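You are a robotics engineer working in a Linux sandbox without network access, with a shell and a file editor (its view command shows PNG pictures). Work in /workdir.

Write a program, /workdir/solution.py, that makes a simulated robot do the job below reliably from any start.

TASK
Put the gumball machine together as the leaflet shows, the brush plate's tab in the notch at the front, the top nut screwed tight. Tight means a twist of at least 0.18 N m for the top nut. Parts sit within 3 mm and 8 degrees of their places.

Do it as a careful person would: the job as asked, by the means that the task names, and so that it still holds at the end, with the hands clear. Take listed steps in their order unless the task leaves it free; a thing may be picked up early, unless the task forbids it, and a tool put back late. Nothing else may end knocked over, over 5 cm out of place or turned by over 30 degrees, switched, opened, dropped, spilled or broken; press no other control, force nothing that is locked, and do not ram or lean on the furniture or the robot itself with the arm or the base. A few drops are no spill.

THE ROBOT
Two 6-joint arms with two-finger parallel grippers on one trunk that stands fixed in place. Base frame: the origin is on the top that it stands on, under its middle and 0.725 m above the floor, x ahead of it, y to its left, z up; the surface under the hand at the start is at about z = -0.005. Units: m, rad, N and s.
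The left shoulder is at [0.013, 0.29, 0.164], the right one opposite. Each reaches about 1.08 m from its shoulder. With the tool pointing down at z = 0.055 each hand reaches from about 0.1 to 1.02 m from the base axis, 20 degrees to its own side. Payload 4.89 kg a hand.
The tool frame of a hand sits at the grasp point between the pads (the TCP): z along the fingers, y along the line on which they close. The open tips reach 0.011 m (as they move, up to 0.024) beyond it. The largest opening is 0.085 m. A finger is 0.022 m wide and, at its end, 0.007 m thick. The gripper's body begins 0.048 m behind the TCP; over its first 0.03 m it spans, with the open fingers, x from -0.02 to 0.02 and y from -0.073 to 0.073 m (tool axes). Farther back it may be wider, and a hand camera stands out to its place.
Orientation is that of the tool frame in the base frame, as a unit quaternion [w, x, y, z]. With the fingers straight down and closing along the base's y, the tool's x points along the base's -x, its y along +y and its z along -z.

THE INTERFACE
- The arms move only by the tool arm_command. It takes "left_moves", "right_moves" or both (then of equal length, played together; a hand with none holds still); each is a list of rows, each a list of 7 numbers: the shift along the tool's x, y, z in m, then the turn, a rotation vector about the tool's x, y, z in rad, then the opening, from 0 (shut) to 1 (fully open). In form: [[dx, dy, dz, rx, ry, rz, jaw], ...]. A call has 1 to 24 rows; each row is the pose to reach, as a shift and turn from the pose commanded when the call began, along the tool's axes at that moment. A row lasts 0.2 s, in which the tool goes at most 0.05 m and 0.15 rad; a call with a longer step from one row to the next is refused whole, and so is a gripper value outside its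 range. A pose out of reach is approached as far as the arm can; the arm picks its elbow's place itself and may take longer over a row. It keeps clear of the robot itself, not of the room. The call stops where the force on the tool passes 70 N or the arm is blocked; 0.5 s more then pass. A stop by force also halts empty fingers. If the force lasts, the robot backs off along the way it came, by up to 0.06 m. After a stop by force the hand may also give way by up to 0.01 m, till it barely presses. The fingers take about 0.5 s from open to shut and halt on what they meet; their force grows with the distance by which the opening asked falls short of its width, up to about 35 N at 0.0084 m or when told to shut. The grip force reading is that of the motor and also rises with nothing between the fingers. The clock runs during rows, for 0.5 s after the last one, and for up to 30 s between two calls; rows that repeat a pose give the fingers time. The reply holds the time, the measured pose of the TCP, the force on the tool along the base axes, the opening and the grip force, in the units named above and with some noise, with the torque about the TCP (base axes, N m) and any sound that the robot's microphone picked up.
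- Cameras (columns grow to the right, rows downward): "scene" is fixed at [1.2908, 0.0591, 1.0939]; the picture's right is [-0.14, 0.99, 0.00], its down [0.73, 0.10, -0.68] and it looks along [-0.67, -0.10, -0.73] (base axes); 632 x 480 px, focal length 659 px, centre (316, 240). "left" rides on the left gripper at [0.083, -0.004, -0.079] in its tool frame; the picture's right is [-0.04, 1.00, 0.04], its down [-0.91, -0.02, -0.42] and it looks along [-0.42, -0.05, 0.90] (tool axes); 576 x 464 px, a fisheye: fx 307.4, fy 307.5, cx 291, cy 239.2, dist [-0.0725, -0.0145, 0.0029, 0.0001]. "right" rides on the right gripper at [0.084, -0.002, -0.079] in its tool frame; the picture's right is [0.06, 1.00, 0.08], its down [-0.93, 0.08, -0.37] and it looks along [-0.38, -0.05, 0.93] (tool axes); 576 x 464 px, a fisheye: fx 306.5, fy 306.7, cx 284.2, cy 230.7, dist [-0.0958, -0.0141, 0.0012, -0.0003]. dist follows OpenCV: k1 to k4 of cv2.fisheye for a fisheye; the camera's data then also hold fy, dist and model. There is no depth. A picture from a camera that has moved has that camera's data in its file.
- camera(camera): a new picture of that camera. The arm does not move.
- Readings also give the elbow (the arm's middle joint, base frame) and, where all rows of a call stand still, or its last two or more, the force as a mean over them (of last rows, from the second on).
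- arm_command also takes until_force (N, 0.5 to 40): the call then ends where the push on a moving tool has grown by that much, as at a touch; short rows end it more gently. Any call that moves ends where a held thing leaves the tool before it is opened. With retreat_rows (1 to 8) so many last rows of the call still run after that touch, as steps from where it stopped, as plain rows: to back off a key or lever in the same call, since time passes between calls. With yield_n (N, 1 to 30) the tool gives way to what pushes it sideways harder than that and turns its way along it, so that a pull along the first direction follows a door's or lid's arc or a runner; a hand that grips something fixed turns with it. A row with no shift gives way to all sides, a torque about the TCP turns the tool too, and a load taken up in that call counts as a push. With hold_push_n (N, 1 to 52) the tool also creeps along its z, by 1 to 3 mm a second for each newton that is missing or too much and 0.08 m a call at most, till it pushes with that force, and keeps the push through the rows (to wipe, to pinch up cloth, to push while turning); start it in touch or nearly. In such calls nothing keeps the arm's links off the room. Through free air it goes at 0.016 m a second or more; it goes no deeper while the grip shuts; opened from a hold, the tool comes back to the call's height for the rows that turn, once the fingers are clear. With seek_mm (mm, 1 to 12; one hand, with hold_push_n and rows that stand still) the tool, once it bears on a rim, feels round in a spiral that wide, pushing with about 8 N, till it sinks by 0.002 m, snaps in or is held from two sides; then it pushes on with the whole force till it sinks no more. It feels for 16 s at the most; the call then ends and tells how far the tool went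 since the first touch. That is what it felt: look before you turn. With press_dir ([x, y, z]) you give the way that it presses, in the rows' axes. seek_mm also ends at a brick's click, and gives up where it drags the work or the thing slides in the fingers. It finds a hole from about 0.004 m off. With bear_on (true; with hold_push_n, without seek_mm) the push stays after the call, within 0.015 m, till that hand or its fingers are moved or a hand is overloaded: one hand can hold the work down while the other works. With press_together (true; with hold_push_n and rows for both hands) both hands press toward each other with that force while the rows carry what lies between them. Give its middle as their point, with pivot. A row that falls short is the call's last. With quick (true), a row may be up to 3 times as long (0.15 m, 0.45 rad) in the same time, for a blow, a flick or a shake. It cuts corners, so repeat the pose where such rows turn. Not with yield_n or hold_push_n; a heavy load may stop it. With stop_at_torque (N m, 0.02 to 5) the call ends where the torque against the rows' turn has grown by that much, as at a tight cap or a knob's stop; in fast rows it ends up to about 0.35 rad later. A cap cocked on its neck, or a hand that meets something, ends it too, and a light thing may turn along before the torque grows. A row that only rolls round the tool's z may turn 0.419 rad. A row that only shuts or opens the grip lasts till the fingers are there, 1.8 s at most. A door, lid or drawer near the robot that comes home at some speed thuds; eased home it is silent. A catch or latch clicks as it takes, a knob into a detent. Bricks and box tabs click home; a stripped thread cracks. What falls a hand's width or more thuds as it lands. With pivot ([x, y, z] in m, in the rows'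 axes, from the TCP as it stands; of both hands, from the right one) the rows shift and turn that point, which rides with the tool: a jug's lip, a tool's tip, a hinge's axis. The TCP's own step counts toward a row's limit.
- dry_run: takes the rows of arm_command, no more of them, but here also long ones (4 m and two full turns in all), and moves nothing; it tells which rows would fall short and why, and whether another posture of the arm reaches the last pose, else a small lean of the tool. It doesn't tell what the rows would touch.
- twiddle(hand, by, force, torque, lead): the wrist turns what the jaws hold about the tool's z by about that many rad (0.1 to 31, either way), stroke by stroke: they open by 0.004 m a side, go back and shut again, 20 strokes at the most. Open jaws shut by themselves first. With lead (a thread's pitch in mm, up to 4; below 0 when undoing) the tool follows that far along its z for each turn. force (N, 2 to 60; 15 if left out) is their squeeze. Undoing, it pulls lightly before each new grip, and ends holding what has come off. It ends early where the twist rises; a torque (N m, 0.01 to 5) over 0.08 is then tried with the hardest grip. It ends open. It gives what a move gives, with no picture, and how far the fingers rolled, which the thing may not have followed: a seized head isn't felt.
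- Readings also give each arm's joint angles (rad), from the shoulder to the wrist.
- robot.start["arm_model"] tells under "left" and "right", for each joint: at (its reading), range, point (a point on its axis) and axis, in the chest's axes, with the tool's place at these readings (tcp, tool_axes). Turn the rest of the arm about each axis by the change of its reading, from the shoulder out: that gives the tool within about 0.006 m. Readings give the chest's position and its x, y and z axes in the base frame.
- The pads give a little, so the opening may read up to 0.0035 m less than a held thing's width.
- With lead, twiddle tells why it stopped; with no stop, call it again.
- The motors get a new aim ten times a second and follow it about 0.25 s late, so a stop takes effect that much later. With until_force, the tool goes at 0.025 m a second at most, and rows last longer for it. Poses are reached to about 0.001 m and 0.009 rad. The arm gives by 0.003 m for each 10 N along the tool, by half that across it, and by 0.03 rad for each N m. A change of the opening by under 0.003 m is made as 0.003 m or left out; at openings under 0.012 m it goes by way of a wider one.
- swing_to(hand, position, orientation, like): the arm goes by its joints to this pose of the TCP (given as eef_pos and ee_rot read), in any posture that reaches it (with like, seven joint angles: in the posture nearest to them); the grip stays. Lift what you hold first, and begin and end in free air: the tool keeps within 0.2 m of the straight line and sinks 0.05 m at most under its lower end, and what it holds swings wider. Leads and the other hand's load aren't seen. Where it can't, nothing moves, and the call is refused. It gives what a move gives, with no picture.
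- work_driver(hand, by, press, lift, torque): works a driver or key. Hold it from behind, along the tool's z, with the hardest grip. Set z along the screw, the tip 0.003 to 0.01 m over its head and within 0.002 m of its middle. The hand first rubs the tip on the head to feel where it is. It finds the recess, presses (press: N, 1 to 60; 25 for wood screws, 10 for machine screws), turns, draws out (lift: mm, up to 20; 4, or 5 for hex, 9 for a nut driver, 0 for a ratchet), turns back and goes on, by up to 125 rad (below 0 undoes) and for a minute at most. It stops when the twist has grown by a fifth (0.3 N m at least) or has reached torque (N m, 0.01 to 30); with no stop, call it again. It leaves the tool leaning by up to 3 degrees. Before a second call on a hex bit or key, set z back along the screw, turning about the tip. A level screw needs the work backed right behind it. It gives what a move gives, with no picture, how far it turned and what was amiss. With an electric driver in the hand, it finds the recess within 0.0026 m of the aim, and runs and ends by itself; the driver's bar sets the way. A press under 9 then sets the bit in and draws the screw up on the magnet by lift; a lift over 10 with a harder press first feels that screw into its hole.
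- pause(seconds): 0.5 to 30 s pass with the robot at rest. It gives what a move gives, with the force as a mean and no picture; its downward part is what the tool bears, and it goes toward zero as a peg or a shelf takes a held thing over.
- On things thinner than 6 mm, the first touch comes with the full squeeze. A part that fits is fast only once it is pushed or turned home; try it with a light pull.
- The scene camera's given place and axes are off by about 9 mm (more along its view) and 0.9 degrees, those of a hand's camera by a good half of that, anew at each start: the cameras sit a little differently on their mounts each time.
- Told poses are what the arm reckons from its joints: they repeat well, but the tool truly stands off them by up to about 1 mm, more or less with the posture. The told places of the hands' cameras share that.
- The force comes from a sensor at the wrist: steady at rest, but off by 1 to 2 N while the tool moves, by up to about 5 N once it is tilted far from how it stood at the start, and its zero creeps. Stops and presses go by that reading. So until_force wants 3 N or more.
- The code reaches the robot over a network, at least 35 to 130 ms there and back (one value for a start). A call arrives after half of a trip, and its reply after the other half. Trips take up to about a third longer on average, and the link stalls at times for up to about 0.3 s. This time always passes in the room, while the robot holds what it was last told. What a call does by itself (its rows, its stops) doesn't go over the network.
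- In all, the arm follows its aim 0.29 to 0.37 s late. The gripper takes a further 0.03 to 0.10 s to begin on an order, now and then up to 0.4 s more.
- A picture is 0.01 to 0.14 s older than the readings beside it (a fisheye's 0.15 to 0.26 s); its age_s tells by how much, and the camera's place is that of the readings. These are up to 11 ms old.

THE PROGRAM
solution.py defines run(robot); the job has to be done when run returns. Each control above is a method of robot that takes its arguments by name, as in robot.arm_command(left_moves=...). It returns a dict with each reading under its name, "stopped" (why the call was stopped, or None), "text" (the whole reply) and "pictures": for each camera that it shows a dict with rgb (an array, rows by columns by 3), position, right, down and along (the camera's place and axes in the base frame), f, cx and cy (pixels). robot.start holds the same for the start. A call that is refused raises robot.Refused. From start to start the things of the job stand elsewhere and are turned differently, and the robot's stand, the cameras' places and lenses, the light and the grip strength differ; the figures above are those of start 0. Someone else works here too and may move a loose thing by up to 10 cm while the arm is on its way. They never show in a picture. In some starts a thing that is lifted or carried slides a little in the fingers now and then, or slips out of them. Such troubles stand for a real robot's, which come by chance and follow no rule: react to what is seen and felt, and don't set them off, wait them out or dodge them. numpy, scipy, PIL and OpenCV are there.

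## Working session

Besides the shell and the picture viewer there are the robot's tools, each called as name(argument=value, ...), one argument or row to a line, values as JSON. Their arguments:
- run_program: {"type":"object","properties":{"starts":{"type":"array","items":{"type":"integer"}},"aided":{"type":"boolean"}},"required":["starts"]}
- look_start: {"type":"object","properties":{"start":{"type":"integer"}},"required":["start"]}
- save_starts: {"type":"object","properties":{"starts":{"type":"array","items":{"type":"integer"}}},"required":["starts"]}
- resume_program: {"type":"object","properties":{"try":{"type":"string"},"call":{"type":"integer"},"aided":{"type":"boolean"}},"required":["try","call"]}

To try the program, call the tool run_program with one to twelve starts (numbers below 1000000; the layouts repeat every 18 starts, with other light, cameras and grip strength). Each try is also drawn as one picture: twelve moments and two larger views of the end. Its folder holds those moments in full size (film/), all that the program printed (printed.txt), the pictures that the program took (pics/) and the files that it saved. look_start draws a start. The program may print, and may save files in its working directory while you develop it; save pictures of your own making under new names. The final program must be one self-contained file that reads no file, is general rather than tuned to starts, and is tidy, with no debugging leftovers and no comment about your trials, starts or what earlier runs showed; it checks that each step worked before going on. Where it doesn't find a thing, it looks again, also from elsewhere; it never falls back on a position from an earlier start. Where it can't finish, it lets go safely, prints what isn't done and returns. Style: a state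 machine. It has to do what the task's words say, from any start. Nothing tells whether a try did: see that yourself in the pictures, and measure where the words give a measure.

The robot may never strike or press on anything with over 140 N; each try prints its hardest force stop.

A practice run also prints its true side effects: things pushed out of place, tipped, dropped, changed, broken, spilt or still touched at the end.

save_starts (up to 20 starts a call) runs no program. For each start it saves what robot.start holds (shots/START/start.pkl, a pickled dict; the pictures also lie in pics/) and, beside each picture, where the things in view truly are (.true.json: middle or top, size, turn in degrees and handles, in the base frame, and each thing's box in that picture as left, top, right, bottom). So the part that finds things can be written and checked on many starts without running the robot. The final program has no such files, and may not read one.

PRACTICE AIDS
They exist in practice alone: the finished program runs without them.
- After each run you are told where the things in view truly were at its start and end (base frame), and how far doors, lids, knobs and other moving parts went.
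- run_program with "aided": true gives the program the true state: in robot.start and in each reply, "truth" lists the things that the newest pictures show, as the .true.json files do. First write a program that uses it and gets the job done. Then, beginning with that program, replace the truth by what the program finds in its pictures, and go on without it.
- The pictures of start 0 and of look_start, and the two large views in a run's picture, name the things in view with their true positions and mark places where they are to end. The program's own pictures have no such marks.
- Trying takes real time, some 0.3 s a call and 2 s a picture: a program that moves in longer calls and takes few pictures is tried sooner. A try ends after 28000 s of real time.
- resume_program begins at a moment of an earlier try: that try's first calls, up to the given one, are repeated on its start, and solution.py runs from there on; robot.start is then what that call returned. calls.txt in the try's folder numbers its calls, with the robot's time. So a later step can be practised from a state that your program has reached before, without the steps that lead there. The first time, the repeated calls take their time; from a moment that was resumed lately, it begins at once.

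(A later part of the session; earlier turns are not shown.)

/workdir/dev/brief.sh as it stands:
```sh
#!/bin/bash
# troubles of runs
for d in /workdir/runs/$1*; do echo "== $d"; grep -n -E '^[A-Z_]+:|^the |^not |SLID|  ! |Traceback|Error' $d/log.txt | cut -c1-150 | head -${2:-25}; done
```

run_program(
  starts=[58,79,80,81,82,83,84,85,86,87,88,89],
  aided=true,
)

```text
start 58: the program ran to its end; ended at 1080 s after 493 calls; force stops 0; side effects: none; picture: runs/041_start58/film.png
truly, at the start (base frame, m): candy wheel middle [0.716, -0.394, 0.008], turned -66.0 degrees; brush plate middle [0.785, -0.167, 0.003], turned -48.0 degrees; rod sleeve middle [0.495, -0.259, 0.036], turned -133.0 degrees; gasket middle [0.699, -0.649, -0.002], turned 154.0 degrees; globe middle [0.542, 0.045, 0.054], turned -3.0 degrees; gumball machine lid middle [0.555, -0.48, 0.01], turned -31.0 degrees; top nut middle [0.689, -0.059, 0.006], turned 88.0 degrees; gumball machine base middle [0.63, -0.251, 0.113], turned 41.0 degrees; thumb nut middle [0.503, 0.286, 0.007], turned -40.0 degrees; scrap tray middle [0.707, 0.275, 0.007], turned 116.0 degrees; thumb nut middle [0.529, 0.345, 0.007], turned -26.0 degrees
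truly, at the end (base frame, m): candy wheel middle [0.626, -0.247, 0.083], turned 44.0 degrees; brush plate middle [0.637, -0.258, 0.089], turned 41.0 degrees; rod sleeve middle [0.502, -0.098, 0.004], turned -180.0 degrees; gasket middle [0.699, -0.649, -0.002], turned 154.0 degrees; globe middle [0.542, 0.045, 0.054], turned -3.0 degrees; gumball machine lid middle [0.555, -0.48, 0.01], turned -31.0 degrees; top nut middle [0.689, -0.059, 0.006], turned 88.0 degrees; leaflet middle [0.271, -0.487, 0.124], turned 79.0 degrees; gumball machine base middle [0.63, -0.251, 0.113], turned 41.0 degrees

start 79: the program ran to its end; ended at 628 s after 300 calls; force stops 0; side effects: none; picture: runs/041_start79/film.png
truly, at the start (base frame, m): candy wheel middle [0.471, 0.114, 0.008], turned -160.0 degrees; brush plate middle [0.107, 0.06, 0.003], turned -89.0 degrees; rod sleeve middle [0.38, -0.009, 0.034], turned -150.0 degrees; gasket middle [-0.02, -0.168, -0.002], turned -37.0 degrees; globe middle [0.569, 0.221, 0.051], turned -57.0 degrees; gumball machine lid middle [0.207, 0.298, 0.01], turned 108.0 degrees; top nut middle [0.388, 0.221, 0.006], turned -72.0 degrees; thumb nut middle [0.528, 0.587, 0.008], turned -75.0 degrees; scrap tray middle [0.639, 0.536, 0.007], turned 38.0 degrees; thumb nut middle [0.573, 0.626, 0.008], turned -80.0 degrees; gumball machine base middle [0.274, 0.094, 0.107], turned 102.0 degrees; thumb nut middle [0.631, 0.674, 0.008], turned -95.0 degrees
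truly, at the end (base frame, m): candy wheel middle [0.267, 0.092, 0.078], turned -146.0 degrees; brush plate middle [0.281, 0.094, 0.084], turned 97.0 degrees; rod sleeve middle [0.38, -0.009, 0.034], turned -150.0 degrees; gasket middle [-0.02, -0.168, -0.002], turned -37.0 degrees; globe middle [0.569, 0.221, 0.051], turned -57.0 degrees; gumball machine lid middle [0.207, 0.298, 0.01], turned 108.0 degrees; top nut middle [0.388, 0.221, 0.006], turned -72.0 degrees; gumball machine base middle [0.273, 0.092, 0.107], turned 100.0 degrees

start 80: the program ran to its end; ended at 615 s after 322 calls; force stops 0; side effects: the hand isn't clear of gum lid; picture: runs/041_start80/film.png
truly, at the start (base frame, m): candy wheel middle [0.16, 0.651, 0.004], turned -121.0 degrees; brush plate middle [0.198, 0.315, -0.001], turned -176.0 degrees; rod sleeve middle [0.257, 0.852, 0.031], turned -130.0 degrees; gasket middle [0.159, 0.846, -0.006], turned -106.0 degrees; globe middle [0.158, 0.148, 0.049], turned -172.0 degrees; gumball machine lid middle [0.341, 0.686, 0.006], turned 154.0 degrees; top nut middle [0.342, 0.241, 0.002], turned 67.0 degrees; thumb nut middle [0.404, -0.049, 0.004], turned 157.0 degrees; thumb nut middle [0.415, -0.099, 0.004], turned -180.0 degrees; thumb nut middle [0.406, -0.164, 0.004], turned 179.0 degrees; leaflet middle [0.593, -0.246, 0.122], turned -91.0 degrees; scrap tray middle [0.241, -0.058, 0.004], turned -83.0 degrees; clamp plate middle [0.404, -0.273, -0.002], turned -91.0 degrees
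truly, at the end (base frame, m): candy wheel middle [0.266, 0.476, 0.077], turned -112.0 degrees; brush plate middle [0.251, 0.482, 0.083], turned -112.0 degrees; rod sleeve middle [0.265, 0.476, 0.133], turned -162.0 degrees; gasket middle [0.265, 0.477, 0.067], turned -116.0 degrees; globe middle [0.266, 0.477, 0.129], turned -83.0 degrees; gumball machine lid middle [0.266, 0.476, 0.198], turned 132.0 degrees; top nut middle [0.265, 0.476, 0.231], turned -11.0 degrees; gumball machine base middle [0.259, 0.478, 0.107], turned -112.0 degrees

start 81: the program ran to its end; ended at 714 s after 348 calls; force stops 0; side effects: the hand isn't clear of gum knob; picture: runs/041_start81/film.png
truly, at the start (base frame, m): candy wheel middle [0.321, -0.019, 0.006], turned -38.0 degrees; brush plate middle [0.539, -0.08, 0.0], turned 128.0 degrees; rod sleeve middle [0.531, -0.503, 0.035], turned 107.0 degrees; gasket middle [0.701, -0.483, -0.005], turned 106.0 degrees; globe middle [0.203, 0.046, 0.054], turned 154.0 degrees; gumball machine lid middle [0.552, -0.335, 0.008], turned -60.0 degrees; top nut middle [0.26, -0.27, 0.004], turned 37.0 degrees; leaflet middle [0.394, -0.552, 0.118], turned 133.0 degrees; gumball machine base middle [0.408, -0.214, 0.115], turned 140.0 degrees
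truly, at the end (base frame, m): candy wheel middle [0.404, -0.22, 0.083], turned -100.0 degrees; brush plate middle [0.415, -0.208, 0.089], turned 140.0 degrees; rod sleeve middle [0.404, -0.22, 0.142], turned 144.0 degrees; gasket middle [0.405, -0.22, 0.072], turned 137.0 degrees; globe middle [0.404, -0.22, 0.139], turned 107.0 degrees; gumball machine lid middle [0.404, -0.219, 0.211], turned -45.0 degrees; top nut middle [0.404, -0.219, 0.248], turned -95.0 degrees; gumball machine base middle [0.408, -0.214, 0.115], turned 140.0 degrees; leaflet middle [0.394, -0.552, 0.118], turned 133.0 degrees

start 82: the program ran to its end; ended at 1690 s after 792 calls; force stops 0; side effects: none; picture: runs/041_start82/film.png
truly, at the start (base frame, m): candy wheel middle [0.824, -0.325, 0.015], turned -128.0 degrees; brush plate middle [0.696, 0.003, 0.009], turned -176.0 degrees; rod sleeve middle [0.416, -0.477, 0.045], turned -154.0 degrees; gasket middle [0.637, -0.533, 0.004], turned -130.0 degrees; globe middle [0.738, 0.166, 0.065], turned 2.0 degrees; gumball machine lid middle [0.581, -0.351, 0.017], turned -46.0 degrees; top nut middle [0.466, 0.051, 0.013], turned -118.0 degrees; leaflet middle [0.274, -0.419, 0.135], turned 86.0 degrees; gumball machine base middle [0.623, -0.164, 0.129], turned 32.0 degrees
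truly, at the end (base frame, m): candy wheel middle [0.62, -0.157, 0.096], turned 152.0 degrees; brush plate middle [0.63, -0.173, 0.103], turned 31.0 degrees; rod sleeve middle [0.62, -0.158, 0.158], turned -115.0 degrees; gasket middle [0.619, -0.158, 0.084], turned -84.0 degrees; globe middle [0.619, -0.157, 0.154], turned -14.0 degrees; gumball machine lid middle [0.62, -0.158, 0.23], turned -24.0 degrees; top nut middle [0.532, -0.014, 0.013], turned -135.0 degrees; leaflet middle [0.274, -0.419, 0.135], turned 86.0 degrees

start 83: the program ran to its end; ended at 94 s after 33 calls; force stops 0; side effects: none; picture: runs/041_start83/film.png
truly, at the start (base frame, m): candy wheel middle [0.785, -0.389, 0.013], turned 82.0 degrees; brush plate middle [0.716, -0.132, 0.007], turned 140.0 degrees; rod sleeve middle [0.678, -0.449, 0.041], turned -48.0 degrees; gasket middle [0.583, -0.579, 0.002], turned -88.0 degrees; globe middle [0.623, 0.093, 0.06], turned 6.0 degrees; gumball machine lid middle [0.539, -0.447, 0.015], turned 3.0 degrees; top nut middle [0.619, -0.14, 0.011], turned 78.0 degrees; gumball machine base middle [0.598, -0.25, 0.121], turned 89.0 degrees; thumb nut middle [0.502, 0.285, 0.012], turned 11.0 degrees; scrap tray middle [0.679, 0.296, 0.011], turned 81.0 degrees; thumb nut middle [0.493, 0.355, 0.012], turned 18.0 degrees; leaflet middle [0.288, -0.438, 0.133], turned 94.0 degrees
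truly, at the end (base frame, m): candy wheel middle [0.785, -0.389, 0.013], turned 82.0 degrees; brush plate middle [0.716, -0.132, 0.007], turned 140.0 degrees; rod sleeve middle [0.678, -0.449, 0.041], turned -48.0 degrees; gasket middle [0.583, -0.579, 0.002], turned -88.0 degrees; globe middle [0.623, 0.093, 0.06], turned 6.0 degrees; gumball machine lid middle [0.539, -0.447, 0.015], turned 3.0 degrees; top nut middle [0.619, -0.14, 0.011], turned 78.0 degrees; leaflet middle [0.288, -0.438, 0.133], turned 94.0 degrees; gumball machine base middle [0.598, -0.25, 0.121], turned 89.0 degrees

start 84: the program ran to its end; ended at 853 s after 419 calls; force stops 0; side effects: the hand isn't clear of gum knob; picture: runs/041_start84/film.png
truly, at the start (base frame, m): candy wheel middle [0.253, 0.481, 0.013], turned 106.0 degrees; brush plate middle [0.22, 0.115, 0.008], turned -93.0 degrees; rod sleeve middle [0.36, 0.407, 0.04], turned 86.0 degrees; gasket middle [0.245, 0.655, 0.003], turned -143.0 degrees; globe middle [0.198, -0.024, 0.057], turned 178.0 degrees; gumball machine lid middle [0.42, 0.256, 0.015], turned 175.0 degrees; top nut middle [0.319, 0.195, 0.011], turned -151.0 degrees; gumball machine base middle [0.274, 0.303, 0.114], turned -79.0 degrees; thumb nut middle [0.41, -0.24, 0.012], turned 148.0 degrees; leaflet middle [0.562, 0.599, 0.141], turned -85.0 degrees
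truly, at the end (base frame, m): candy wheel middle [0.281, 0.303, 0.085], turned 41.0 degrees; brush plate middle [0.266, 0.3, 0.091], turned -81.0 degrees; rod sleeve middle [0.28, 0.303, 0.14], turned 65.0 degrees; gasket middle [0.281, 0.305, 0.075], turned 142.0 degrees; globe middle [0.28, 0.303, 0.137], turned -114.0 degrees; gumball machine lid middle [0.28, 0.304, 0.204], turned -179.0 degrees; top nut middle [0.28, 0.304, 0.237], turned 76.0 degrees; gumball machine base middle [0.274, 0.303, 0.114], turned -79.0 degrees; leaflet middle [0.562, 0.599, 0.141], turned -85.0 degrees

start 85: the program ran to its end; ended at 708 s after 358 calls; force stops 0; side effects: the hand isn't clear of gum lid; picture: runs/041_start85/film.png
truly, at the start (base frame, m): candy wheel middle [0.84, -0.054, 0.011], turned -133.0 degrees; brush plate middle [0.806, 0.057, 0.006], turned -89.0 degrees; rod sleeve middle [0.821, -0.338, 0.037], turned 127.0 degrees; gasket middle [0.727, -0.433, 0.001], turned 24.0 degrees; globe middle [0.634, 0.244, 0.055], turned 49.0 degrees; gumball machine lid middle [0.613, -0.285, 0.013], turned -1.0 degrees; top nut middle [0.642, 0.066, 0.009], turned 135.0 degrees; leaflet middle [0.403, -0.401, 0.132], turned 92.0 degrees; gumball machine base middle [0.653, -0.078, 0.111], turned 82.0 degrees; thumb nut middle [0.438, 0.446, 0.011], turned 8.0 degrees; scrap tray middle [0.653, 0.456, 0.009], turned 71.0 degrees; thumb nut middle [0.449, 0.501, 0.011], turned -36.0 degrees
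truly, at the end (base frame, m): candy wheel middle [0.647, -0.077, 0.082], turned -158.0 degrees; brush plate middle [0.662, -0.079, 0.088], turned 82.0 degrees; rod sleeve middle [0.647, -0.077, 0.136], turned 147.0 degrees; gasket middle [0.648, -0.077, 0.072], turned 52.0 degrees; globe middle [0.646, -0.077, 0.133], turned 27.0 degrees; gumball machine lid middle [0.647, -0.077, 0.2], turned 21.0 degrees; top nut middle [0.647, -0.077, 0.233], turned 2.0 degrees; gumball machine base middle [0.653, -0.078, 0.111], turned 82.0 degrees; leaflet middle [0.403, -0.401, 0.132], turned 92.0 degrees

start 86: the program ran to its end; ended at 664 s after 321 calls; force stops 0; side effects: the hand isn't clear of gum lid; picture: runs/041_start86/film.png
truly, at the start (base frame, m): candy wheel middle [0.132, -0.277, 0.008], turned 150.0 degrees; brush plate middle [0.231, -0.104, 0.002], turned 4.0 degrees; rod sleeve middle [0.258, -0.392, 0.037], turned 134.0 degrees; gasket middle [0.413, -0.405, -0.003], turned 110.0 degrees; globe middle [0.175, 0.106, 0.056], turned 54.0 degrees; gumball machine lid middle [0.565, -0.251, 0.01], turned -44.0 degrees; top nut middle [0.149, -0.125, 0.006], turned 37.0 degrees; gumball machine base middle [0.321, -0.209, 0.118], turned 130.0 degrees; leaflet middle [0.272, -0.649, 0.132], turned 132.0 degrees
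truly, at the end (base frame, m): candy wheel middle [0.316, -0.213, 0.085], turned 9.0 degrees; brush plate middle [0.329, -0.201, 0.092], turned 129.0 degrees; rod sleeve middle [0.316, -0.212, 0.145], turned -173.0 degrees; gasket middle [0.317, -0.214, 0.074], turned 146.0 degrees; globe middle [0.316, -0.213, 0.142], turned 0.0 degrees; gumball machine lid middle [0.316, -0.213, 0.215], turned -36.0 degrees; top nut middle [0.316, -0.213, 0.25], turned -95.0 degrees; gumball machine base middle [0.322, -0.209, 0.118], turned 130.0 degrees

start 87: the program ran to its end; ended at 679 s after 352 calls; force stops 0; side effects: the hand isn't clear of gum knob; picture: runs/041_start87/film.png
truly, at the start (base frame, m): candy wheel middle [0.435, 0.321, 0.011], turned -13.0 degrees; brush plate middle [0.187, 0.288, 0.005], turned -14.0 degrees; rod sleeve middle [0.295, 0.557, 0.04], turned 67.0 degrees; gasket middle [0.397, 0.773, 0.0], turned -30.0 degrees; globe middle [0.282, 0.103, 0.059], turned -64.0 degrees; gumball machine lid middle [0.451, 0.548, 0.013], turned 163.0 degrees; top nut middle [0.424, 0.236, 0.009], turned 136.0 degrees; thumb nut middle [0.417, -0.15, 0.009], turned -151.0 degrees; thumb nut middle [0.398, -0.195, 0.009], turned -155.0 degrees; scrap tray middle [0.279, -0.144, 0.008], turned -100.0 degrees; thumb nut middle [0.398, -0.267, 0.009], turned 141.0 degrees; leaflet middle [0.58, -0.354, 0.134], turned -95.0 degrees
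truly, at the end (base frame, m): candy wheel middle [0.313, 0.413, 0.089], turned 127.0 degrees; brush plate middle [0.298, 0.42, 0.096], turned -116.0 degrees; rod sleeve middle [0.313, 0.414, 0.149], turned 34.0 degrees; gasket middle [0.312, 0.413, 0.078], turned -52.0 degrees; globe middle [0.312, 0.413, 0.146], turned -3.0 degrees; gumball machine lid middle [0.313, 0.413, 0.219], turned 151.0 degrees; top nut middle [0.313, 0.413, 0.255], turned 34.0 degrees; gumball machine base middle [0.307, 0.416, 0.121], turned -115.0 degrees; leaflet middle [0.652, 0.539, 0.134], turned -101.0 degrees; scrap tray middle [0.279, -0.144, 0.008], turned -100.0 degrees

start 88: the program ran to its end; ended at 784 s after 391 calls; force stops 0; side effects: the hand isn't clear of gum lid; picture: runs/041_start88/film.png
truly, at the start (base frame, m): candy wheel middle [0.376, -0.098, 0.009], turned -7.0 degrees; brush plate middle [0.398, 0.164, 0.004], turned 96.0 degrees; rod sleeve middle [0.367, -0.206, 0.035], turned 161.0 degrees; gasket middle [0.037, -0.227, 0.0], turned -45.0 degrees; globe middle [0.446, 0.365, 0.052], turned 10.0 degrees; gumball machine lid middle [0.136, -0.067, 0.011], turned -130.0 degrees; top nut middle [0.294, 0.284, 0.008], turned -19.0 degrees; scrap tray middle [0.608, 0.502, 0.009], turned 51.0 degrees; thumb nut middle [0.492, 0.564, 0.009], turned -38.0 degrees; thumb nut middle [0.533, 0.607, 0.009], turned -83.0 degrees; thumb nut middle [0.571, 0.662, 0.009], turned -35.0 degrees; gumball machine base middle [0.275, 0.063, 0.108], turned 24.0 degrees; clamp plate middle [0.647, 0.735, 0.003], turned 50.0 degrees
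truly, at the end (base frame, m): candy wheel middle [0.273, 0.068, 0.079], turned 23.0 degrees; brush plate middle [0.279, 0.055, 0.085], turned 26.0 degrees; rod sleeve middle [0.273, 0.068, 0.132], turned -159.0 degrees; gasket middle [0.273, 0.068, 0.069], turned -87.0 degrees; globe middle [0.273, 0.069, 0.129], turned 1.0 degrees; gumball machine lid middle [0.273, 0.068, 0.194], turned -114.0 degrees; top nut middle [0.273, 0.068, 0.225], turned -167.0 degrees; gumball machine base middle [0.275, 0.063, 0.108], turned 24.0 degrees

start 89: the program ran to its end; ended at 711 s after 374 calls; force stops 0; side effects: the hand isn't clear of gum knob; picture: runs/041_start89/film.png
truly, at the start (base frame, m): candy wheel middle [0.595, -0.124, 0.01], turned 39.0 degrees; brush plate middle [0.726, -0.482, 0.005], turned 22.0 degrees; rod sleeve middle [0.789, -0.344, 0.037], turned -48.0 degrees; gasket middle [0.581, -0.643, 0.0], turned 141.0 degrees; globe middle [0.738, 0.021, 0.055], turned 100.0 degrees; gumball machine lid middle [0.563, -0.411, 0.012], turned -4.0 degrees; top nut middle [0.47, -0.192, 0.008], turned 87.0 degrees; leaflet middle [0.3, -0.435, 0.121], turned 93.0 degrees; gumball machine base middle [0.616, -0.273, 0.112], turned 140.0 degrees; thumb nut middle [0.509, 0.271, 0.01], turned -10.0 degrees
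truly, at the end (base frame, m): candy wheel middle [0.613, -0.277, 0.082], turned 20.0 degrees; brush plate middle [0.623, -0.265, 0.088], turned 140.0 degrees; rod sleeve middle [0.612, -0.277, 0.138], turned 13.0 degrees; gasket middle [0.613, -0.278, 0.072], turned 178.0 degrees; globe middle [0.612, -0.277, 0.134], turned 78.0 degrees; gumball machine lid middle [0.612, -0.278, 0.202], turned 19.0 degrees; top nut middle [0.612, -0.278, 0.235], turned -62.0 degrees; gumball machine base middle [0.616, -0.273, 0.112], turned 140.0 degrees; leaflet middle [0.3, -0.435, 0.121], turned 93.0 degrees; thumb nut middle [0.509, 0.271, 0.01], turned -10.0 degrees
```

```bash
cd /workdir; dev/brief.sh 041 14
```

```text
== /workdir/runs/041_start58
12:    SLID pic 17 agree 0.96 free 0.96 slide [-2.8 -0.3  5.1] turn [ 1.2  1.4 -4.4] true-est [-1. -1.  2.] tall +3 yaw 0
21:    SLID pic 21 agree 0.93 free 0.93 slide [-12.5   0.    7.9] turn [ 0.9  0.1 -0.9] true-est [ -1.   4. -17.] tall +18 yaw -0
24:    ! 68 stopped in row 1 (right hand): the held thing left the tool; the commanded pose is now the measured one
25:CARRY: the candy wheel slipped out of the fingers
40:    ! 99 stopped in row 3 (right hand): the held thing left the tool; the commanded pose is now the measured one
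41:GRASP: the candy wheel slipped out of the fingers
109:    ! 218 stopped in row 14 (left hand): the held thing left the tool; the commanded pose is now the measured one
110:CARRY: the rod sleeve slipped out of the fingers
127:    ! 250 heard: thud
128:    ! 250 stopped in row 4 (right hand): the held thing left the tool; the commanded pose is now the measured one
129:CARRY: the rod sleeve slipped out of the fingers
150:SEEK: not found: rod sleeve
171:SEEK: not found: rod sleeve
192:SEEK: not found: rod sleeve
== /workdir/runs/041_start79
32:APPROACH: no free way for the right arm
43:APPROACH: no free way for the right arm
54:APPROACH: no free way for the right arm
65:APPROACH: no free way for the right arm
76:APPROACH: no free way for the right arm
87:APPROACH: no free way for the right arm
139:INSPECT: the brush plate does not show in its place
150:    SLID pic 79 agree 0.95 free 1.00 slide [-0.5 -0.1 -0. ] turn [15.3 -6.1 -8.3] true-est [-1. -3. -4.] tall +12 yaw -10
183:INSPECT: the brush plate does not show in its place
187:not fitted: brush plate, rod sleeve, gasket, globe, lid, top nut
== /workdir/runs/041_start80
160:    SLID pic 93 agree 0.76 free 0.79 slide [ 2.  -0.1 -1.6] turn [ 0.   0.6 -0. ] true-est [-0.  1. -2.] tall -0
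== /workdir/runs/041_start81
96:PRESS: the left arm fell short
98:RECOVER: the left arm fell short
== /workdir/runs/041_start82
12:    SLID pic 17 agree 0.95 free 0.95 slide [ 0.5  0.1 -0.2] turn [-1.5 -0.2  3.5] true-est [ 1. -1.  1.] tall +1 yaw -0
61:    ! 127 heard: thud
62:    ! 127 stopped in row 21 (left hand): the held thing left the tool; the commanded pose is now the measured one
63:CARRY: the brush plate slipped out of the fingers
162:    SLID pic 87 agree 0.31 free 0.41 slide [-1.5  0.5 -0.7] turn [-0.3 -0.1 -0.3] true-est [-2.  1. -3.] tall +3
200:the top nut is not where it was
210:    SLID pic 109 agree 0.85 free 0.95 slide [0.9 0.4 4.5] turn [-3.1  1.1  0. ] true-est [ 1. -1.  1.] tall +1
213:    ! 391 heard: thud
214:    ! 391 stopped in row 7 (right hand): the held thing left the tool; the commanded pose is now the measured one
215:CARRY: the top nut slipped out of the fingers
234:CHOOSE: no hand can take the top nut to the machine
249:    SLID pic 132 agree 0.33 free 0.56 slide [ 6.  -0.  -3.1] turn [ 2.  10.  -0.4] true-est [14. -8. -2.] tall -0
253:    SLID pic 133 agree 0.40 free 0.50 slide [-2.8 -0.5  0.5] turn [-0.  0.  0.] true-est [ 8. -5.  7.] tall +5
261:SCREW: the top nut did not catch its thread
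== /workdir/runs/041_start83
3:CHOOSE: no hand can take the candy wheel to the machine
5:not fitted: candy wheel, brush plate, rod sleeve, gasket, globe, lid, top nut
== /workdir/runs/041_start84
99:PRESS: the right arm fell short
101:RECOVER: the right arm fell short
113:PRESS: the right arm fell short
115:RECOVER: the right arm fell short
138:    SLID pic 68 agree 0.68 free 0.63 slide [ 0.9  1.4 -1.7] turn [ 1.6 -0.5  1.5] true-est [ 0. -0.  2.] tall +10
199:    SLID pic 101 agree 0.80 free 0.84 slide [ 1.  -0.1 -1.3] turn [ 1.1 -2.   0. ] true-est [-1. -0. -0.] tall +1
== /workdir/runs/041_start85
98:PRESS: the right arm fell short
100:RECOVER: the right arm fell short
== /workdir/runs/041_start86
== /workdir/runs/041_start87
== /workdir/runs/041_start88
37:    SLID pic 29 agree 0.61 free 0.63 slide [ 0.9 -0.2 -0.4] turn [ 0.2  4.8 -2.8] true-est [-2.  2. -0.] tall +0 yaw -2
96:LOWER: the gasket met nothing at its seat
105:LOWER: the gasket met nothing at its seat
109:    SLID pic 63 agree 0.70 free 0.79 slide [-1.  -0.2 -1.5] turn [ 0. -0.  0.] true-est [-2. -1. -1.] tall +2
== /workdir/runs/041_start89
123:    SLID pic 69 agree 0.70 free 0.70 slide [ 0.4 -0.9 -1.2] turn [-1.  -0.2 -0.9] true-est [0. 0. 0.] tall +4
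```

```bash
cd /workdir && sed -n 1,150p runs/041_start58/log.txt | grep -v 'find.*False' | cut -c1-150; sed -n 86,112p runs/041_start85/log.txt | cut -c1-150
```

```text
[call 0 t 0 real 0] 0 SURVEY
[call 31 t 81 real 106] 0 CHOOSE
    grip right (15, -8) 0 yaws 234 354 room 29 [ 0.3511 -0.154 ]
[call 31 t 81 real 130] 0 APPROACH
    fit candy wheel pic 13 agree 1.00 seen 1.00 shift [-0.3 -0.   0. ] yaw -0.2 true-est [-0.  0.  1.] tall +0 yaw 0
    fit candy wheel pic 14 agree 0.95 seen 1.00 shift [-0.1 -0.1  0. ] yaw 0.0 true-est [-0.  1.  1.] tall +0 yaw 0
[call 38 t 109 real 150] 0 GRASP
    fit candy wheel pic 15 agree 0.87 seen 0.73 shift [0.2 0.  0. ] yaw 2.5 true-est [-0.  1.  1.] tall +0 yaw -0
    hold pic 16 agree 0.84 free 0.87 slide [0.1 0.2 0. ] turn [ 0.1 -0.  -0.3] true-est [-0.  1.  2.] tall +0 yaw 0
[call 46 t 119 real 161] 0 SET_DOWN
    route planner
    SLID pic 17 agree 0.96 free 0.96 slide [-2.8 -0.3  5.1] turn [ 1.2  1.4 -4.4] true-est [-1. -1.  2.] tall +3 yaw 0
    feel True h -0.2 df [0.2 0.  0.9]
[call 55 t 144 real 193] 0 CHOOSE
    grip right (56, 6) 0 yaws 1 229 room 38 
[call 55 t 144 real 193] 0 APPROACH
    fit candy wheel pic 18 agree 1.00 seen 1.00 shift [-1.1 -0.1  0. ] yaw -0.0 true-est [ 0. -0.  1.] tall +0 yaw 0
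    fit candy wheel pic 19 agree 1.00 seen 1.00 shift [0.1 0.3 0. ] yaw 0.0 true-est [ 0. -1.  1.] tall +0 yaw 0
[call 59 t 149 real 199] 0 GRASP
    fit candy wheel pic 20 agree 0.97 seen 0.56 shift [-0.8 -0.2  0. ] yaw -0.9 true-est [-0. -0.  1.] tall +0 yaw 0
    SLID pic 21 agree 0.93 free 0.93 slide [-12.5   0.    7.9] turn [ 0.9  0.1 -0.9] true-est [ -1.   4. -17.] tall +18 yaw -0
[call 67 t 159 real 209] 0 CARRY
    route [[0.35, -0.15, 0.02, 0.02], [0.35, -0.15, 0.03, 0.02], [0.53, -0.12, 0.03, 0.02], [0.53, -0.12, 0.26, 0.02], [0.63, -0.25, 0.26, -2.29]]
    ! 68 stopped in row 1 (right hand): the held thing left the tool; the commanded pose is now the measured one
CARRY: the candy wheel slipped out of the fingers
[call 68 t 160 real 210] 0 RECOVER
[call 73 t 166 real 214] 0 SEEK
    fit base pic 23 agree 0.86 seen 2.00 shift [ 0.2 -0.   0. ] yaw -0.8 true-est [-0.  1.  1.] tall -1 yaw 0
    find candy wheel pic 24 ('0.96', 0.0, array([ 0.3494, -0.1498,  0.0069]), array([0., 0., 1.]), 'true-est [ 1. -0.  1.] tall +0 yaw 1')
    find candy wheel pic 26 ('1.00', 0.0, array([ 0.3496, -0.1501,  0.0069]), array([0., 0., 1.]), 'true-est [0. 0. 1.] tall +0 yaw 0')
[call 87 t 201 real 242] 0 CHOOSE
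    grip right (50, 0) 0 yaws 430 296 room 33 
[call 87 t 201 real 242] 0 APPROACH
    fit candy wheel pic 27 agree 1.00 seen 1.00 shift [ 0.3 -0.2  0. ] yaw -0.1 true-est [0. 0. 1.] tall +0 yaw 0
    fit candy wheel pic 28 agree 1.00 seen 1.00 shift [-0.2 -0.   0. ] yaw 0.1 true-est [0. 0. 1.] tall +0 yaw 0
[call 92 t 213 real 252] 0 GRASP
    fit candy wheel pic 29 agree 0.99 seen 0.68 shift [-0.6 -0.4  0. ] yaw -1.1 true-est [-0. -0.  1.] tall +0 yaw 0
    ! 99 stopped in row 3 (right hand): the held thing left the tool; the commanded pose is now the measured one
GRASP: the candy wheel slipped out of the fingers
[call 99 t 222 real 263] 0 RECOVER
[call 104 t 229 real 268] 0 SEEK
    fit base pic 31 agree 0.87 seen 2.00 shift [0.1 0.2 0. ] yaw 0.0 true-est [-1.  0.  1.] tall -1 yaw 0
    find candy wheel pic 34 ('1.00', 0.0, array([ 0.3411, -0.1428,  0.0069]), array([0., 0., 1.]), 'true-est [-0. -1.  1.] tall +0 yaw -0')
    find candy wheel pic 36 ('1.00', 0.0, array([ 0.3412, -0.1435,  0.0069]), array([0., 0., 1.]), 'true-est [-0. -1.  1.] tall +0 yaw -0')
[call 123 t 281 real 319] 0 CHOOSE
    grip right (50, 0) 0 yaws 130 123 room 36 
[call 123 t 281 real 319] 0 APPROACH
    fit candy wheel pic 37 agree 1.00 seen 1.00 shift [0.5 0.1 0. ] yaw 0.1 true-est [-1. -1.  1.] tall +0 yaw -0
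    fit candy wheel pic 38 agree 0.99 seen 1.00 shift [-0.1 -0.5  0. ] yaw -0.1 true-est [-1. -0.  1.] tall +0 yaw -0
[call 130 t 298 real 335] 0 GRASP
    fit candy wheel pic 39 agree 0.99 seen 0.57 shift [ 0.1 -0.1  0. ] yaw -0.0 true-est [ 0. -0.  1.] tall +0 yaw -0
    hold pic 40 agree 0.96 free 0.95 slide [ 0.1 -0.2  0.1] turn [ 0. -0. -0.] true-est [-1.  0.  1.] tall -1 yaw -0
[call 138 t 308 real 347] 0 CARRY
    route [[0.34, -0.14, 0.03, 2.26], [0.34, -0.14, 0.1, 2.26], [0.47, -0.19, 0.1, 2.15], [0.47, -0.19, 0.26, 2.15], [0.63, -0.25, 0.26, 2.15]]
[call 140 t 318 real 359] 0 AIM
    hold pic 41 agree 0.90 free 0.90 slide [0.1 0.1 0.1] turn [-0.1 -0.   0.1] true-est [-0.  0.  1.] tall +1 yaw -0
    fit base pic 43 agree 0.91 seen 1.35 shift [ 0.3 -0.4  0.7] yaw 0.5 true-est [-1.  1. -0.] tall -1 yaw -0
    hold pic 44 agree 0.91 free 0.89 slide [ 0.  -0.1  0. ] turn [ 0.1 -0.  -0.1] true-est [-0.  0.  2.] tall +1 yaw 0
[call 147 t 326 real 375] 0 LOWER
    hold pic 45 agree 0.89 free 0.91 slide [-0.2  0.  -0.3] turn [-0.  0.  0.] true-est [-1. -0.  1.] tall +0 yaw 1
    feel False h 186.1 df [-0.4 -0.4 -0.6]
    feel False h 141.1 df [-0.2  0.5 -0.1]
    feel False h 96.2 df [ 0.8 -0.3  0.2]
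    feel True h 70.5 df [-0.4  0.   0.4]
[call 154 t 348 real 407] 0 RELEASE
[call 157 t 353 real 412] 0 INSPECT
    sits True candy wheel pic 48 agree 0.90 seen 3.0 off [ 1.1 -0.   0. ] tilt 1.0 yaw 2.9 true-est [ 1. -0.  2.] tall +0 yaw 3
[call 163 t 359 real 421] 0 NEXT
[call 163 t 359 real 421] 1 CHOOSE
    grip left (56, 5) 0 yaws 95 184 room 8 
[call 163 t 359 real 421] 1 APPROACH
    fit brush plate pic 49 agree 0.91 seen 1.00 shift [-0.7 -0.6  0. ] yaw 0.4 true-est [0. 1. 2.] tall +0 yaw -1
    fit brush plate pic 50 agree 0.92 seen 1.00 shift [-0.1  0.   0. ] yaw -0.0 true-est [0. 1. 2.] tall +0 yaw -1
[call 170 t 379 real 440] 1 GRASP
    fit brush plate pic 51 agree 0.78 seen 0.80 shift [-1.1 -0.5  0. ] yaw 0.1 true-est [2. 2. 2.] tall +0 yaw -1
    hold pic 52 agree 0.75 free 0.86 slide [0.2 0.2 0.3] turn [-0.2 -0.   0.1] true-est [1. 2. 1.] tall +0 yaw -0
[call 178 t 388 real 453] 1 CARRY
    route planner
[call 182 t 409 real 485] 1 AIM
    hold pic 53 agree 0.57 free 0.65 slide [-0.3 -0.2 -0.5] turn [-0.4 -0.   0.3] true-est [-2.  2.  2.] tall +0 yaw 0
    fit base pic 55 agree 0.83 seen 1.28 shift [ 0.1  0.7 -0.1] yaw 0.6 true-est [-1.  0.  1.] tall -1 yaw -1
    hold pic 56 agree 0.61 free 0.59 slide [ 0.3 -0.1  0.5] turn [ 0.3  0.  -0.2] true-est [-1.  1.  2.] tall +0 yaw -0
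[call 189 t 418 real 502] 1 LOWER
    hold pic 57 agree 0.58 free 0.68 slide [-0.2 -0.  -0.4] turn [ 0.4  0.  -0.2] true-est [-2.  1.  2.] tall -1 yaw -1
    feel False h 185.8 df [ 0.5 -0.3 -0.2]
    feel False h 140.6 df [-0.3  0.3  0.2]
    feel False h 95.4 df [ 0.2  0.  -0.3]
    feel True h 81.7 df [-0.3  0.1  0.9]
[call 196 t 438 real 531] 1 RELEASE
[call 199 t 443 real 536] 1 INSPECT
    sits True brush plate pic 60 agree 0.75 seen 3.0 off [0.4 0.  1.3] tilt 0.3 yaw -1.0 true-est [-1.  1.  1.] tall +0 yaw -1
[call 205 t 449 real 544] 1 NEXT
[call 205 t 449 real 544] 2 CHOOSE
    grip left (31, -3) 0 yaws 188 518 room 30 
[call 205 t 449 real 545] 2 APPROACH
    fit rod sleeve pic 61 agree 0.93 seen 1.00 shift [ 0.2 -0.1  0. ] yaw 0.0 true-est [0. 0. 1.] tall -0
    fit rod sleeve pic 62 agree 0.91 seen 1.00 shift [ 0. -0.  0.] yaw 0.0 true-est [0. 0. 1.] tall -0
[call 209 t 454 real 551] 2 GRASP
    fit rod sleeve pic 63 agree 0.83 seen 0.61 shift [ 0.3 -0.4  0. ] yaw 0.0 true-est [-0. -1.  1.] tall -0
    hold pic 64 agree 0.78 free 0.80 slide [-0.1 -0.  -0.1] turn [-0.3 -0.1 -0.2] true-est [-0. -0.  1.] tall +1
[call 217 t 464 real 561] 2 CARRY
    route [[0.5, -0.26, 0.03, -3.01], [0.5, -0.26, 0.03, -3.53], [0.5, -0.26, 0.26, -3.53], [0.63, -0.25, 0.26, -3.53]]
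    ! 218 stopped in row 14 (left hand): the held thing left the tool; the commanded pose is now the measured one
CARRY: the rod sleeve slipped out of the fingers
[call 218 t 468 real 566] 2 RECOVER
[call 222 t 473 real 569] 2 SEEK
    fit base pic 66 agree 0.83 seen 2.00 shift [-0.1 -0.1  0. ] yaw -0.5 true-est [-1.  0.  1.] tall -1 yaw -0
    find rod sleeve pic 66 ('0.82', 0.0, array([ 0.4959, -0.2592,  0.0347]), array([0., 0., 1.]), 'true-est [-1. -1.  1.] tall -0')
    find rod sleeve pic 66 ('0.82', 0.0, array([ 0.4959, -0.2592,  0.0347]), array([0., 0., 1.]), 'true-est [-1. -1.  1.] tall -0')
    find rod sleeve pic 68 ('0.90', 0.0, array([ 0.4955, -0.2595,  0.0347]), array([0., 0., 1.]), 'true-est [-1. -1.  1.] tall -0')
[call 234 t 503 real 597] 2 CHOOSE
    grip right (31, -3) 0 yaws 240 262 room 16 
[call 234 t 503 real 597] 2 APPROACH
    fit rod sleeve pic 69 agree 0.79 seen 1.00 shift [ 0.2 -0.2  0. ] yaw 0.0 true-est [-1. -0.  1.] tall -0
    fit rod sleeve pic 70 agree 0.83 seen 1.00 shift [-0.2  0.   0. ] yaw 0.0 true-est [-0. -0.  1.] tall -0
[call 240 t 520 real 611] 2 GRASP
    fit rod sleeve pic 71 agree 0.85 seen 0.60 shift [ 0.3 -0.   0. ] yaw 0.0 true-est [-1. -0.  1.] tall -0
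    hold pic 72 agree 0.81 free 0.82 slide [-0.2 -0.2 -0.1] turn [0.1 0.1 0.1] true-est [-0. -0.  2.] tall -0
[call 248 t 530 real 621] 2 CARRY
    route [[0.5, -0.26, 0.03, -2.09], [0.5, -0.26, 0.03, -1.7], [0.5, -0.26, 0.26, -1.7], [0.63, -0.25, 0.26, -1.7]]
    ! 250 heard: thud
    ! 250 stopped in row 4 (right hand): the held thing left the tool; the commanded pose is now the measured one
CARRY: the rod sleeve slipped out of the fingers
[call 250 t 535 real 627] 2 RECOVER
[call 254 t 540 real 631] 2 SEEK
    fit base pic 74 agree 0.91 seen 2.00 shift [-0.5 -0.2  0. ] yaw -0.2 true-est [-0.  1.  1.] tall -1 yaw -0
SEEK: not found: rod sleeve
    hold pic 56 agree 0.72 free 0.83 slide [-0.2 -0.1 -0.2] turn [-0.  0.  0.] true-est [-0. -1.  0.] tall +1
[call 168 t 329 real 452] 3 LOWER
    hold pic 57 agree 0.70 free 0.76 slide [ 0.1 -0.2  0.1] turn [-0. -0.  0.] true-est [-0. -1. -0.] tall +1
    feel True h 91.3 df [0.7 0.6 0.7]
[call 173 t 341 real 467] 3 RELEASE
[call 176 t 345 real 474] 3 PRESS
    feel False h 90.4 df [0.2 0.7 1.1]
    feel True h 89.2 df [0.6 1.1 2.7]
    feel False h 82.3 df [-0.4  1.6  8.4]
    feel False h 80.3 df [-0.8  0.2 19.1]
    feel True h 80.1 df [-0.3  1.4  1.3]
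    feel True h 80.8 df [-0.5  0.2  1.5]
PRESS: the right arm fell short
[call 204 t 426 real 576] 3 RECOVER
RECOVER: the right arm fell short
[call 207 t 430 real 587] 3 RECOVER
[call 212 t 437 real 591] 3 SEEK
    fit base pic 59 agree 0.71 seen 2.00 shift [ 0.7 -0.1  0. ] yaw -0.0 true-est [-0. -1. -0.] tall -0 yaw 1
    find gasket pic 59 False
[call 217 t 448 real 601] 3 PRESS
    feel False h 89.8 df [ 0.1 -0.2 -0.7]
    feel False h 80.5 df [0.4 0.9 0.7]
    feel True h 80.4 df [-0.3 -0.6  1.5]
    feel True h 80.4 df [ 0.4 -0.8  1.8]
    feel True h 80.3 df [1.3 0.4 2.2]
    feel True h 80.6 df [0.5 0.9 1.1]
    feel True h 80.5 df [-0.9 -0.3  2.7]
```

```bash
cd /workdir && sed -n '28,46p;98,187p' runs/041_start79/log.txt | grep -v 'find.*False\|feel False' | cut -c1-150; sed -n 85,122p runs/041_start88/log.txt | cut -c1-150
```

```text
[call 74 t 163 real 221] 1 CHOOSE
    grip right (56, 5) 0 yaws 121 311 room 10 
[call 74 t 163 real 221] 1 APPROACH
    fit brush plate pic 25 agree 0.88 seen 0.93 shift [-0.3  1.2  0. ] yaw 0.0 true-est [2. 0. 1.] tall -1 yaw -0
APPROACH: no free way for the right arm
[call 78 t 177 real 232] 1 RECOVER
[call 78 t 177 real 232] 1 SEEK
    fit base pic 27 agree 0.76 seen 2.00 shift [-0.7  0.5  0. ] yaw 0.5 true-est [-0.  1.  0.] tall -2 yaw 0
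    find brush plate pic 27 ('0.78', 0.0, array([0.1211, 0.059 , 0.0024]), array([0., 0., 1.]), 'true-est [2. 1. 1.] tall -1 yaw 0')
    find brush plate pic 27 ('0.78', 0.0, array([0.1211, 0.059 , 0.0024]), array([0., 0., 1.]), 'true-est [2. 1. 1.] tall -1 yaw 0')
    find brush plate pic 29 ('0.78', 0.0, array([0.1218, 0.0591, 0.0024]), array([0., 0., 1.]), 'true-est [2. 1. 1.] tall -1 yaw 1')
[call 89 t 206 real 262] 1 CHOOSE
    grip right (56, 5) 0 yaws 120 312 room 12 
[call 89 t 206 real 263] 1 APPROACH
    fit brush plate pic 30 agree 0.91 seen 0.95 shift [-0.6  0.9  0. ] yaw 1.1 true-est [2. 0. 1.] tall -1 yaw -0
APPROACH: no free way for the right arm
[call 92 t 214 real 270] 1 RECOVER
[call 92 t 214 real 270] 1 SEEK
    fit base pic 32 agree 0.76 seen 2.00 shift [-0.2  0.1  0. ] yaw -0.0 true-est [-0.  1.  0.] tall -2 yaw 0
    fit brush plate pic 56 agree 0.83 seen 1.00 shift [0.4 0.5 0. ] yaw 0.6 true-est [1. 0. 1.] tall -1 yaw 0
[call 153 t 381 real 453] 1 GRASP
    fit brush plate pic 57 agree 0.75 seen 0.83 shift [-0.3  0.4  0. ] yaw 0.2 true-est [ 1. -0.  1.] tall -1 yaw 0
    hold pic 58 agree 0.55 free 0.65 slide [-0.2 -0.1 -0.1] turn [ 0.2  0.  -0.7] true-est [ 1. -1.  1.] tall +0 yaw -1
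[call 161 t 389 real 464] 1 SET_DOWN
    route [[0.12, 0.06, 0.03, 0.52], [0.17, -0.13, 0.03, 0.5], [0.17, -0.13, 0.03, 0.5]]
    hold pic 59 agree 0.58 free 0.66 slide [-0.3  0.2 -0.1] turn [-0.   0.   0.1] true-est [ 1. -1.  1.] tall +0 yaw 0
    feel True h -0.1 df [-0.1  0.5  0.5]
[call 168 t 404 real 480] 1 SEEK
    fit base pic 61 agree 0.75 seen 1.94 shift [0.5 0.  0. ] yaw 0.0 true-est [-1.  1.  0.] tall -2 yaw 0
    find brush plate pic 61 ('0.74', 0.0, array([ 0.1642, -0.1283,  0.0024]), array([0., 0., 1.]), 'true-est [2. 1. 1.] tall -1 yaw -0')
    find brush plate pic 61 ('0.74', 0.0, array([ 0.1642, -0.1283,  0.0024]), array([0., 0., 1.]), 'true-est [2. 1. 1.] tall -1 yaw -0')
    find brush plate pic 63 ('0.73', 0.0, array([ 0.165 , -0.1268,  0.0024]), array([0., 0., 1.]), 'true-est [ 1. -0.  1.] tall -1 yaw 0')
[call 177 t 425 real 503] 1 CHOOSE
    grip right (56, 5) 0 yaws 390 222 room 33 
[call 177 t 425 real 504] 1 APPROACH
    fit brush plate pic 64 agree 0.85 seen 1.00 shift [1.1 0.4 0. ] yaw 1.1 true-est [ 0. -0.  1.] tall -1 yaw -1
    fit brush plate pic 65 agree 0.83 seen 1.00 shift [-0.3  0.5  0. ] yaw 0.0 true-est [ 1. -1.  1.] tall -1 yaw -1
[call 181 t 434 real 512] 1 GRASP
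    fit brush plate pic 66 agree 0.79 seen 0.69 shift [-0.6  0.4  0. ] yaw 0.3 true-est [ 1. -0.  1.] tall -1 yaw -0
    hold pic 67 agree 0.77 free 0.85 slide [-0.1 -0.  -0.2] turn [-0.  0.  0.] true-est [ 0. -0.  1.] tall +0 yaw 0
[call 189 t 443 real 522] 1 CARRY
    route planner
[call 192 t 458 real 542] 1 AIM
    hold pic 68 agree 0.67 free 0.78 slide [-0.7  0.1 -1. ] turn [-0.1  0.   0.1] true-est [-1.  2.  1.] tall +0 yaw 6
    fit base pic 70 agree 0.73 seen 1.09 shift [-0.7 -0.7 -0.7] yaw 0.2 true-est [-0.  1.  1.] tall -2 yaw 0
    hold pic 71 agree 0.65 free 0.76 slide [ 0.  -0.1  0.1] turn [-0.2  0.   0.1] true-est [-1.  2.  1.] tall +0 yaw 6
[call 199 t 467 real 558] 1 LOWER
    hold pic 72 agree 0.64 free 0.74 slide [-0.   0.2 -0.1] turn [-0.  0.  0.] true-est [-1.  2.  1.] tall +1 yaw 6
    feel True h 91.6 df [ 0.  -0.5 -0.2]
    feel True h 89.2 df [0.2 0.3 0.8]
    feel True h 87.8 df [0.9 0.4 0.7]
    feel True h 87.0 df [-0.4  0.2 -0.1]
    feel True h 85.1 df [-0.7  0.3 -0.3]
    feel True h 84.3 df [-0.6 -0.3  1. ]
[call 216 t 498 real 609] 1 RELEASE
[call 219 t 503 real 615] 1 INSPECT
    sits False brush plate pic 75 agree 0.64 seen 3.0 off [-1.3 -1.3 10. ] tilt 6.1 yaw 11.5 true-est [-2.  3.  6.] tall +12 yaw 14
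INSPECT: the brush plate does not show in its place
[call 225 t 508 real 622] 1 RECOVER
[call 225 t 508 real 622] 1 SEEK
    fit base pic 77 agree 0.86 seen 2.00 shift [0.5 0.5 0. ] yaw 0.1 true-est [0. 1. 0.] tall -2 yaw -0
    sits False brush plate pic 77 agree 0.48 seen 2.0 off [ 0.5 -0.6  7.7] tilt 5.5 yaw 2.6 true-est [-2.  3.  6.] tall +12 yaw 14
[call 229 t 516 real 630] 1 CHOOSE
    grip right (56, 5) 0 yaws 15 12 room 63 
[call 229 t 516 real 631] 1 APPROACH
[call 231 t 527 real 639] 1 GRASP
    fit brush plate pic 78 agree 0.68 seen 0.35 shift [ 0.8 -0.1  0. ] yaw 7.1 true-est [-4.  2. -4.] tall +12 yaw 7
    SLID pic 79 agree 0.95 free 1.00 slide [-0.5 -0.1 -0. ] turn [15.3 -6.1 -8.3] true-est [-1. -3. -4.] tall +12 yaw -10
[call 239 t 538 real 652] 1 CARRY
    route planner
[call 240 t 543 real 660] 1 AIM
    hold pic 80 agree 0.83 free 0.89 slide [-0.2  0.1 -0.6] turn [-0. -0.  0.] true-est [-5. -1. -4.] tall +3 yaw -9
    fit base pic 82 agree 0.67 seen 1.16 shift [1.3 0.4 0.8] yaw -1.2 true-est [-1.  1. -1.] tall -2 yaw 1
    hold pic 83 agree 0.78 free 0.86 slide [0. 0. 0.] turn [-0. -0.  0.] true-est [-4. -1. -5.] tall +4 yaw -9
[call 247 t 551 real 674] 1 LOWER
    hold pic 84 agree 0.75 free 0.83 slide [-0.1  0.1 -0.2] turn [-0. -0.  0.] true-est [-4. -2. -4.] tall +3 yaw -9
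    feel True h 101.8 df [ 0.  -0.4 -0.2]
    feel True h 101.7 df [ 0.1 -0.4  1.6]
    feel True h 88.8 df [0.2 0.1 1.6]
    feel True h 88.9 df [0.4 0.6 1.8]
    feel True h 88.5 df [-0.3 -0.2  1.6]
    feel True h 89.1 df [-0.3  0.1  0.8]
    feel True h 87.6 df [0.5 0.4 0.6]
    feel True h 91.3 df [-0.2 -2.4  0.2]
    feel True h 86.6 df [-0.2 -2.1 -0.6]
    feel True h 86.0 df [ 1.2  0.6 -0.6]
    feel True h 86.0 df [-2.7 -0.8  1.9]
    feel True h 86.5 df [-2.  -0.8  0.4]
    feel True h 85.6 df [-1.3 -0.9 -0.1]
    feel True h 87.5 df [-1.5 -0.3  1.3]
    feel True h 85.8 df [-0.1  0.1  1.9]
    feel True h 85.7 df [0.3 3.  1.5]
    feel True h 85.8 df [0.8 2.  1.5]
    feel True h 85.8 df [-1.9  1.3  2.5]
    feel True h 86.0 df [0.  0.6 1.2]
[call 289 t 611 real 774] 1 RELEASE
[call 292 t 616 real 778] 1 INSPECT
    sits False brush plate pic 87 agree 0.47 seen 2.4 off [ 0.1 -2.   2.4] tilt 4.0 yaw 0.6 true-est [-5. -1.  0.] tall +0 yaw -4
INSPECT: the brush plate does not show in its place
[call 298 t 622 real 785] 1 RECOVER
[call 298 t 622 real 785] 1 SEEK
[call 298 t 622 real 785] 1 FINISH
not fitted: brush plate, rod sleeve, gasket, globe, lid, top nut
    fit gasket pic 51 agree 0.93 seen 0.63 shift [1.1 0.9 0. ] yaw 0.0 true-est [-2. -2. -1.] tall +1
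    hold pic 52 agree 0.70 free 0.81 slide [-0.   0.3 -0. ] turn [ 0. -0.  0.] true-est [-2. -2. -1.] tall +1
[call 168 t 319 real 423] 3 CARRY
    route [[0.04, -0.23, 0.04, 0.79], [0.04, -0.23, 0.07, 0.79], [0.17, -0.06, 0.07, 0.52], [0.17, -0.06, 0.24, 0.52], [0.27, 0.07, 0.24, 0.52]]
[call 170 t 329 real 437] 3 AIM
    hold pic 53 agree 0.70 free 0.75 slide [0.  0.1 0. ] turn [ 0.  0. -0.] true-est [-2. -1. -0.] tall -0
    fit base pic 55 agree 0.66 seen 1.38 shift [-0.1 -0.3 -0.5] yaw 0.2 true-est [-1.  0. -0.] tall -0 yaw 0
    hold pic 56 agree 0.68 free 0.74 slide [-0.1 -0.3 -0.1] turn [-0.  0.  0.] true-est [-2. -0. -1.] tall +1
[call 177 t 337 real 453] 3 LOWER
    hold pic 57 agree 0.72 free 0.73 slide [-0.1  0.2 -0.1] turn [-0.  0.  0.] true-est [-2. -1. -1.] tall +1
    feel True h 86.2 df [-0.4 -0.5  1.1]
LOWER: the gasket met nothing at its seat
[call 182 t 349 real 471] 3 RETRY
[call 183 t 357 real 483] 3 AIM
    hold pic 58 agree 0.74 free 0.74 slide [-0.3 -0.2 -0.4] turn [ 0. -0.  0.] true-est [-2. -0. -1.] tall +1
    fit base pic 60 agree 0.65 seen 1.38 shift [-0.3 -0.3 -1.3] yaw 0.4 true-est [-1.  1.  1.] tall -0 yaw -0
    hold pic 61 agree 0.68 free 0.71 slide [-0.1 -0.  -0.1] turn [-0. -0.  0.] true-est [-2. -0. -1.] tall +1
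[call 190 t 365 real 498] 3 LOWER
    hold pic 62 agree 0.70 free 0.73 slide [0.1 0.  0.2] turn [-0.  0. -0.] true-est [-2. -0. -0.] tall +1
    feel True h 86.0 df [-0.2 -0.2  1. ]
LOWER: the gasket met nothing at its seat
[call 195 t 377 real 516] 3 RECOVER
[call 196 t 384 real 527] 3 SET_DOWN
    route planner
    SLID pic 63 agree 0.70 free 0.79 slide [-1.  -0.2 -1.5] turn [ 0. -0.  0.] true-est [-2. -1. -1.] tall +2
    feel True h 0.1 df [-0.2  0.1  1.5]
[call 204 t 404 real 554] 3 SEEK
    fit base pic 65 agree 0.76 seen 1.80 shift [0.5 0.1 0. ] yaw -0.5 true-est [-1.  1. -1.] tall -0 yaw 0
    find gasket pic 65 ('0.80', 0.0, array([ 0.0381, -0.2252,  0.0006]), array([0., 0., 1.]), 'true-est [-1. -1. -1.] tall -0')
    find gasket pic 65 ('0.80', 0.0, array([ 0.0381, -0.2252,  0.0006]), array([0., 0., 1.]), 'true-est [-1. -1. -1.] tall -0')
    find gasket pic 67 ('0.95', 0.0, array([ 0.0369, -0.2258,  0.0006]), array([0., 0., 1.]), 'true-est [ 0. -0. -1.] tall -0')
[call 215 t 435 real 580] 3 CHOOSE
    grip right (56, 2) 1 yaws 135 458 room 35 
[call 215 t 435 real 580] 3 APPROACH
    fit gasket pic 68 agree 0.95 seen 0.77 shift [-0.9  0.7  0. ] yaw 0.0 true-est [ 1. -1. -1.] tall -0
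    fit gasket pic 69 agree 0.94 seen 0.70 shift [-0.1  0.2  0. ] yaw 0.0 true-est [ 1. -1. -1.] tall -0
[call 222 t 453 real 596] 3 GRASP
    fit gasket pic 70 agree 0.90 seen 0.62 shift [-0.6 -0.5  0. ] yaw 0.0 true-est [ 2. -2. -1.] tall -0
```

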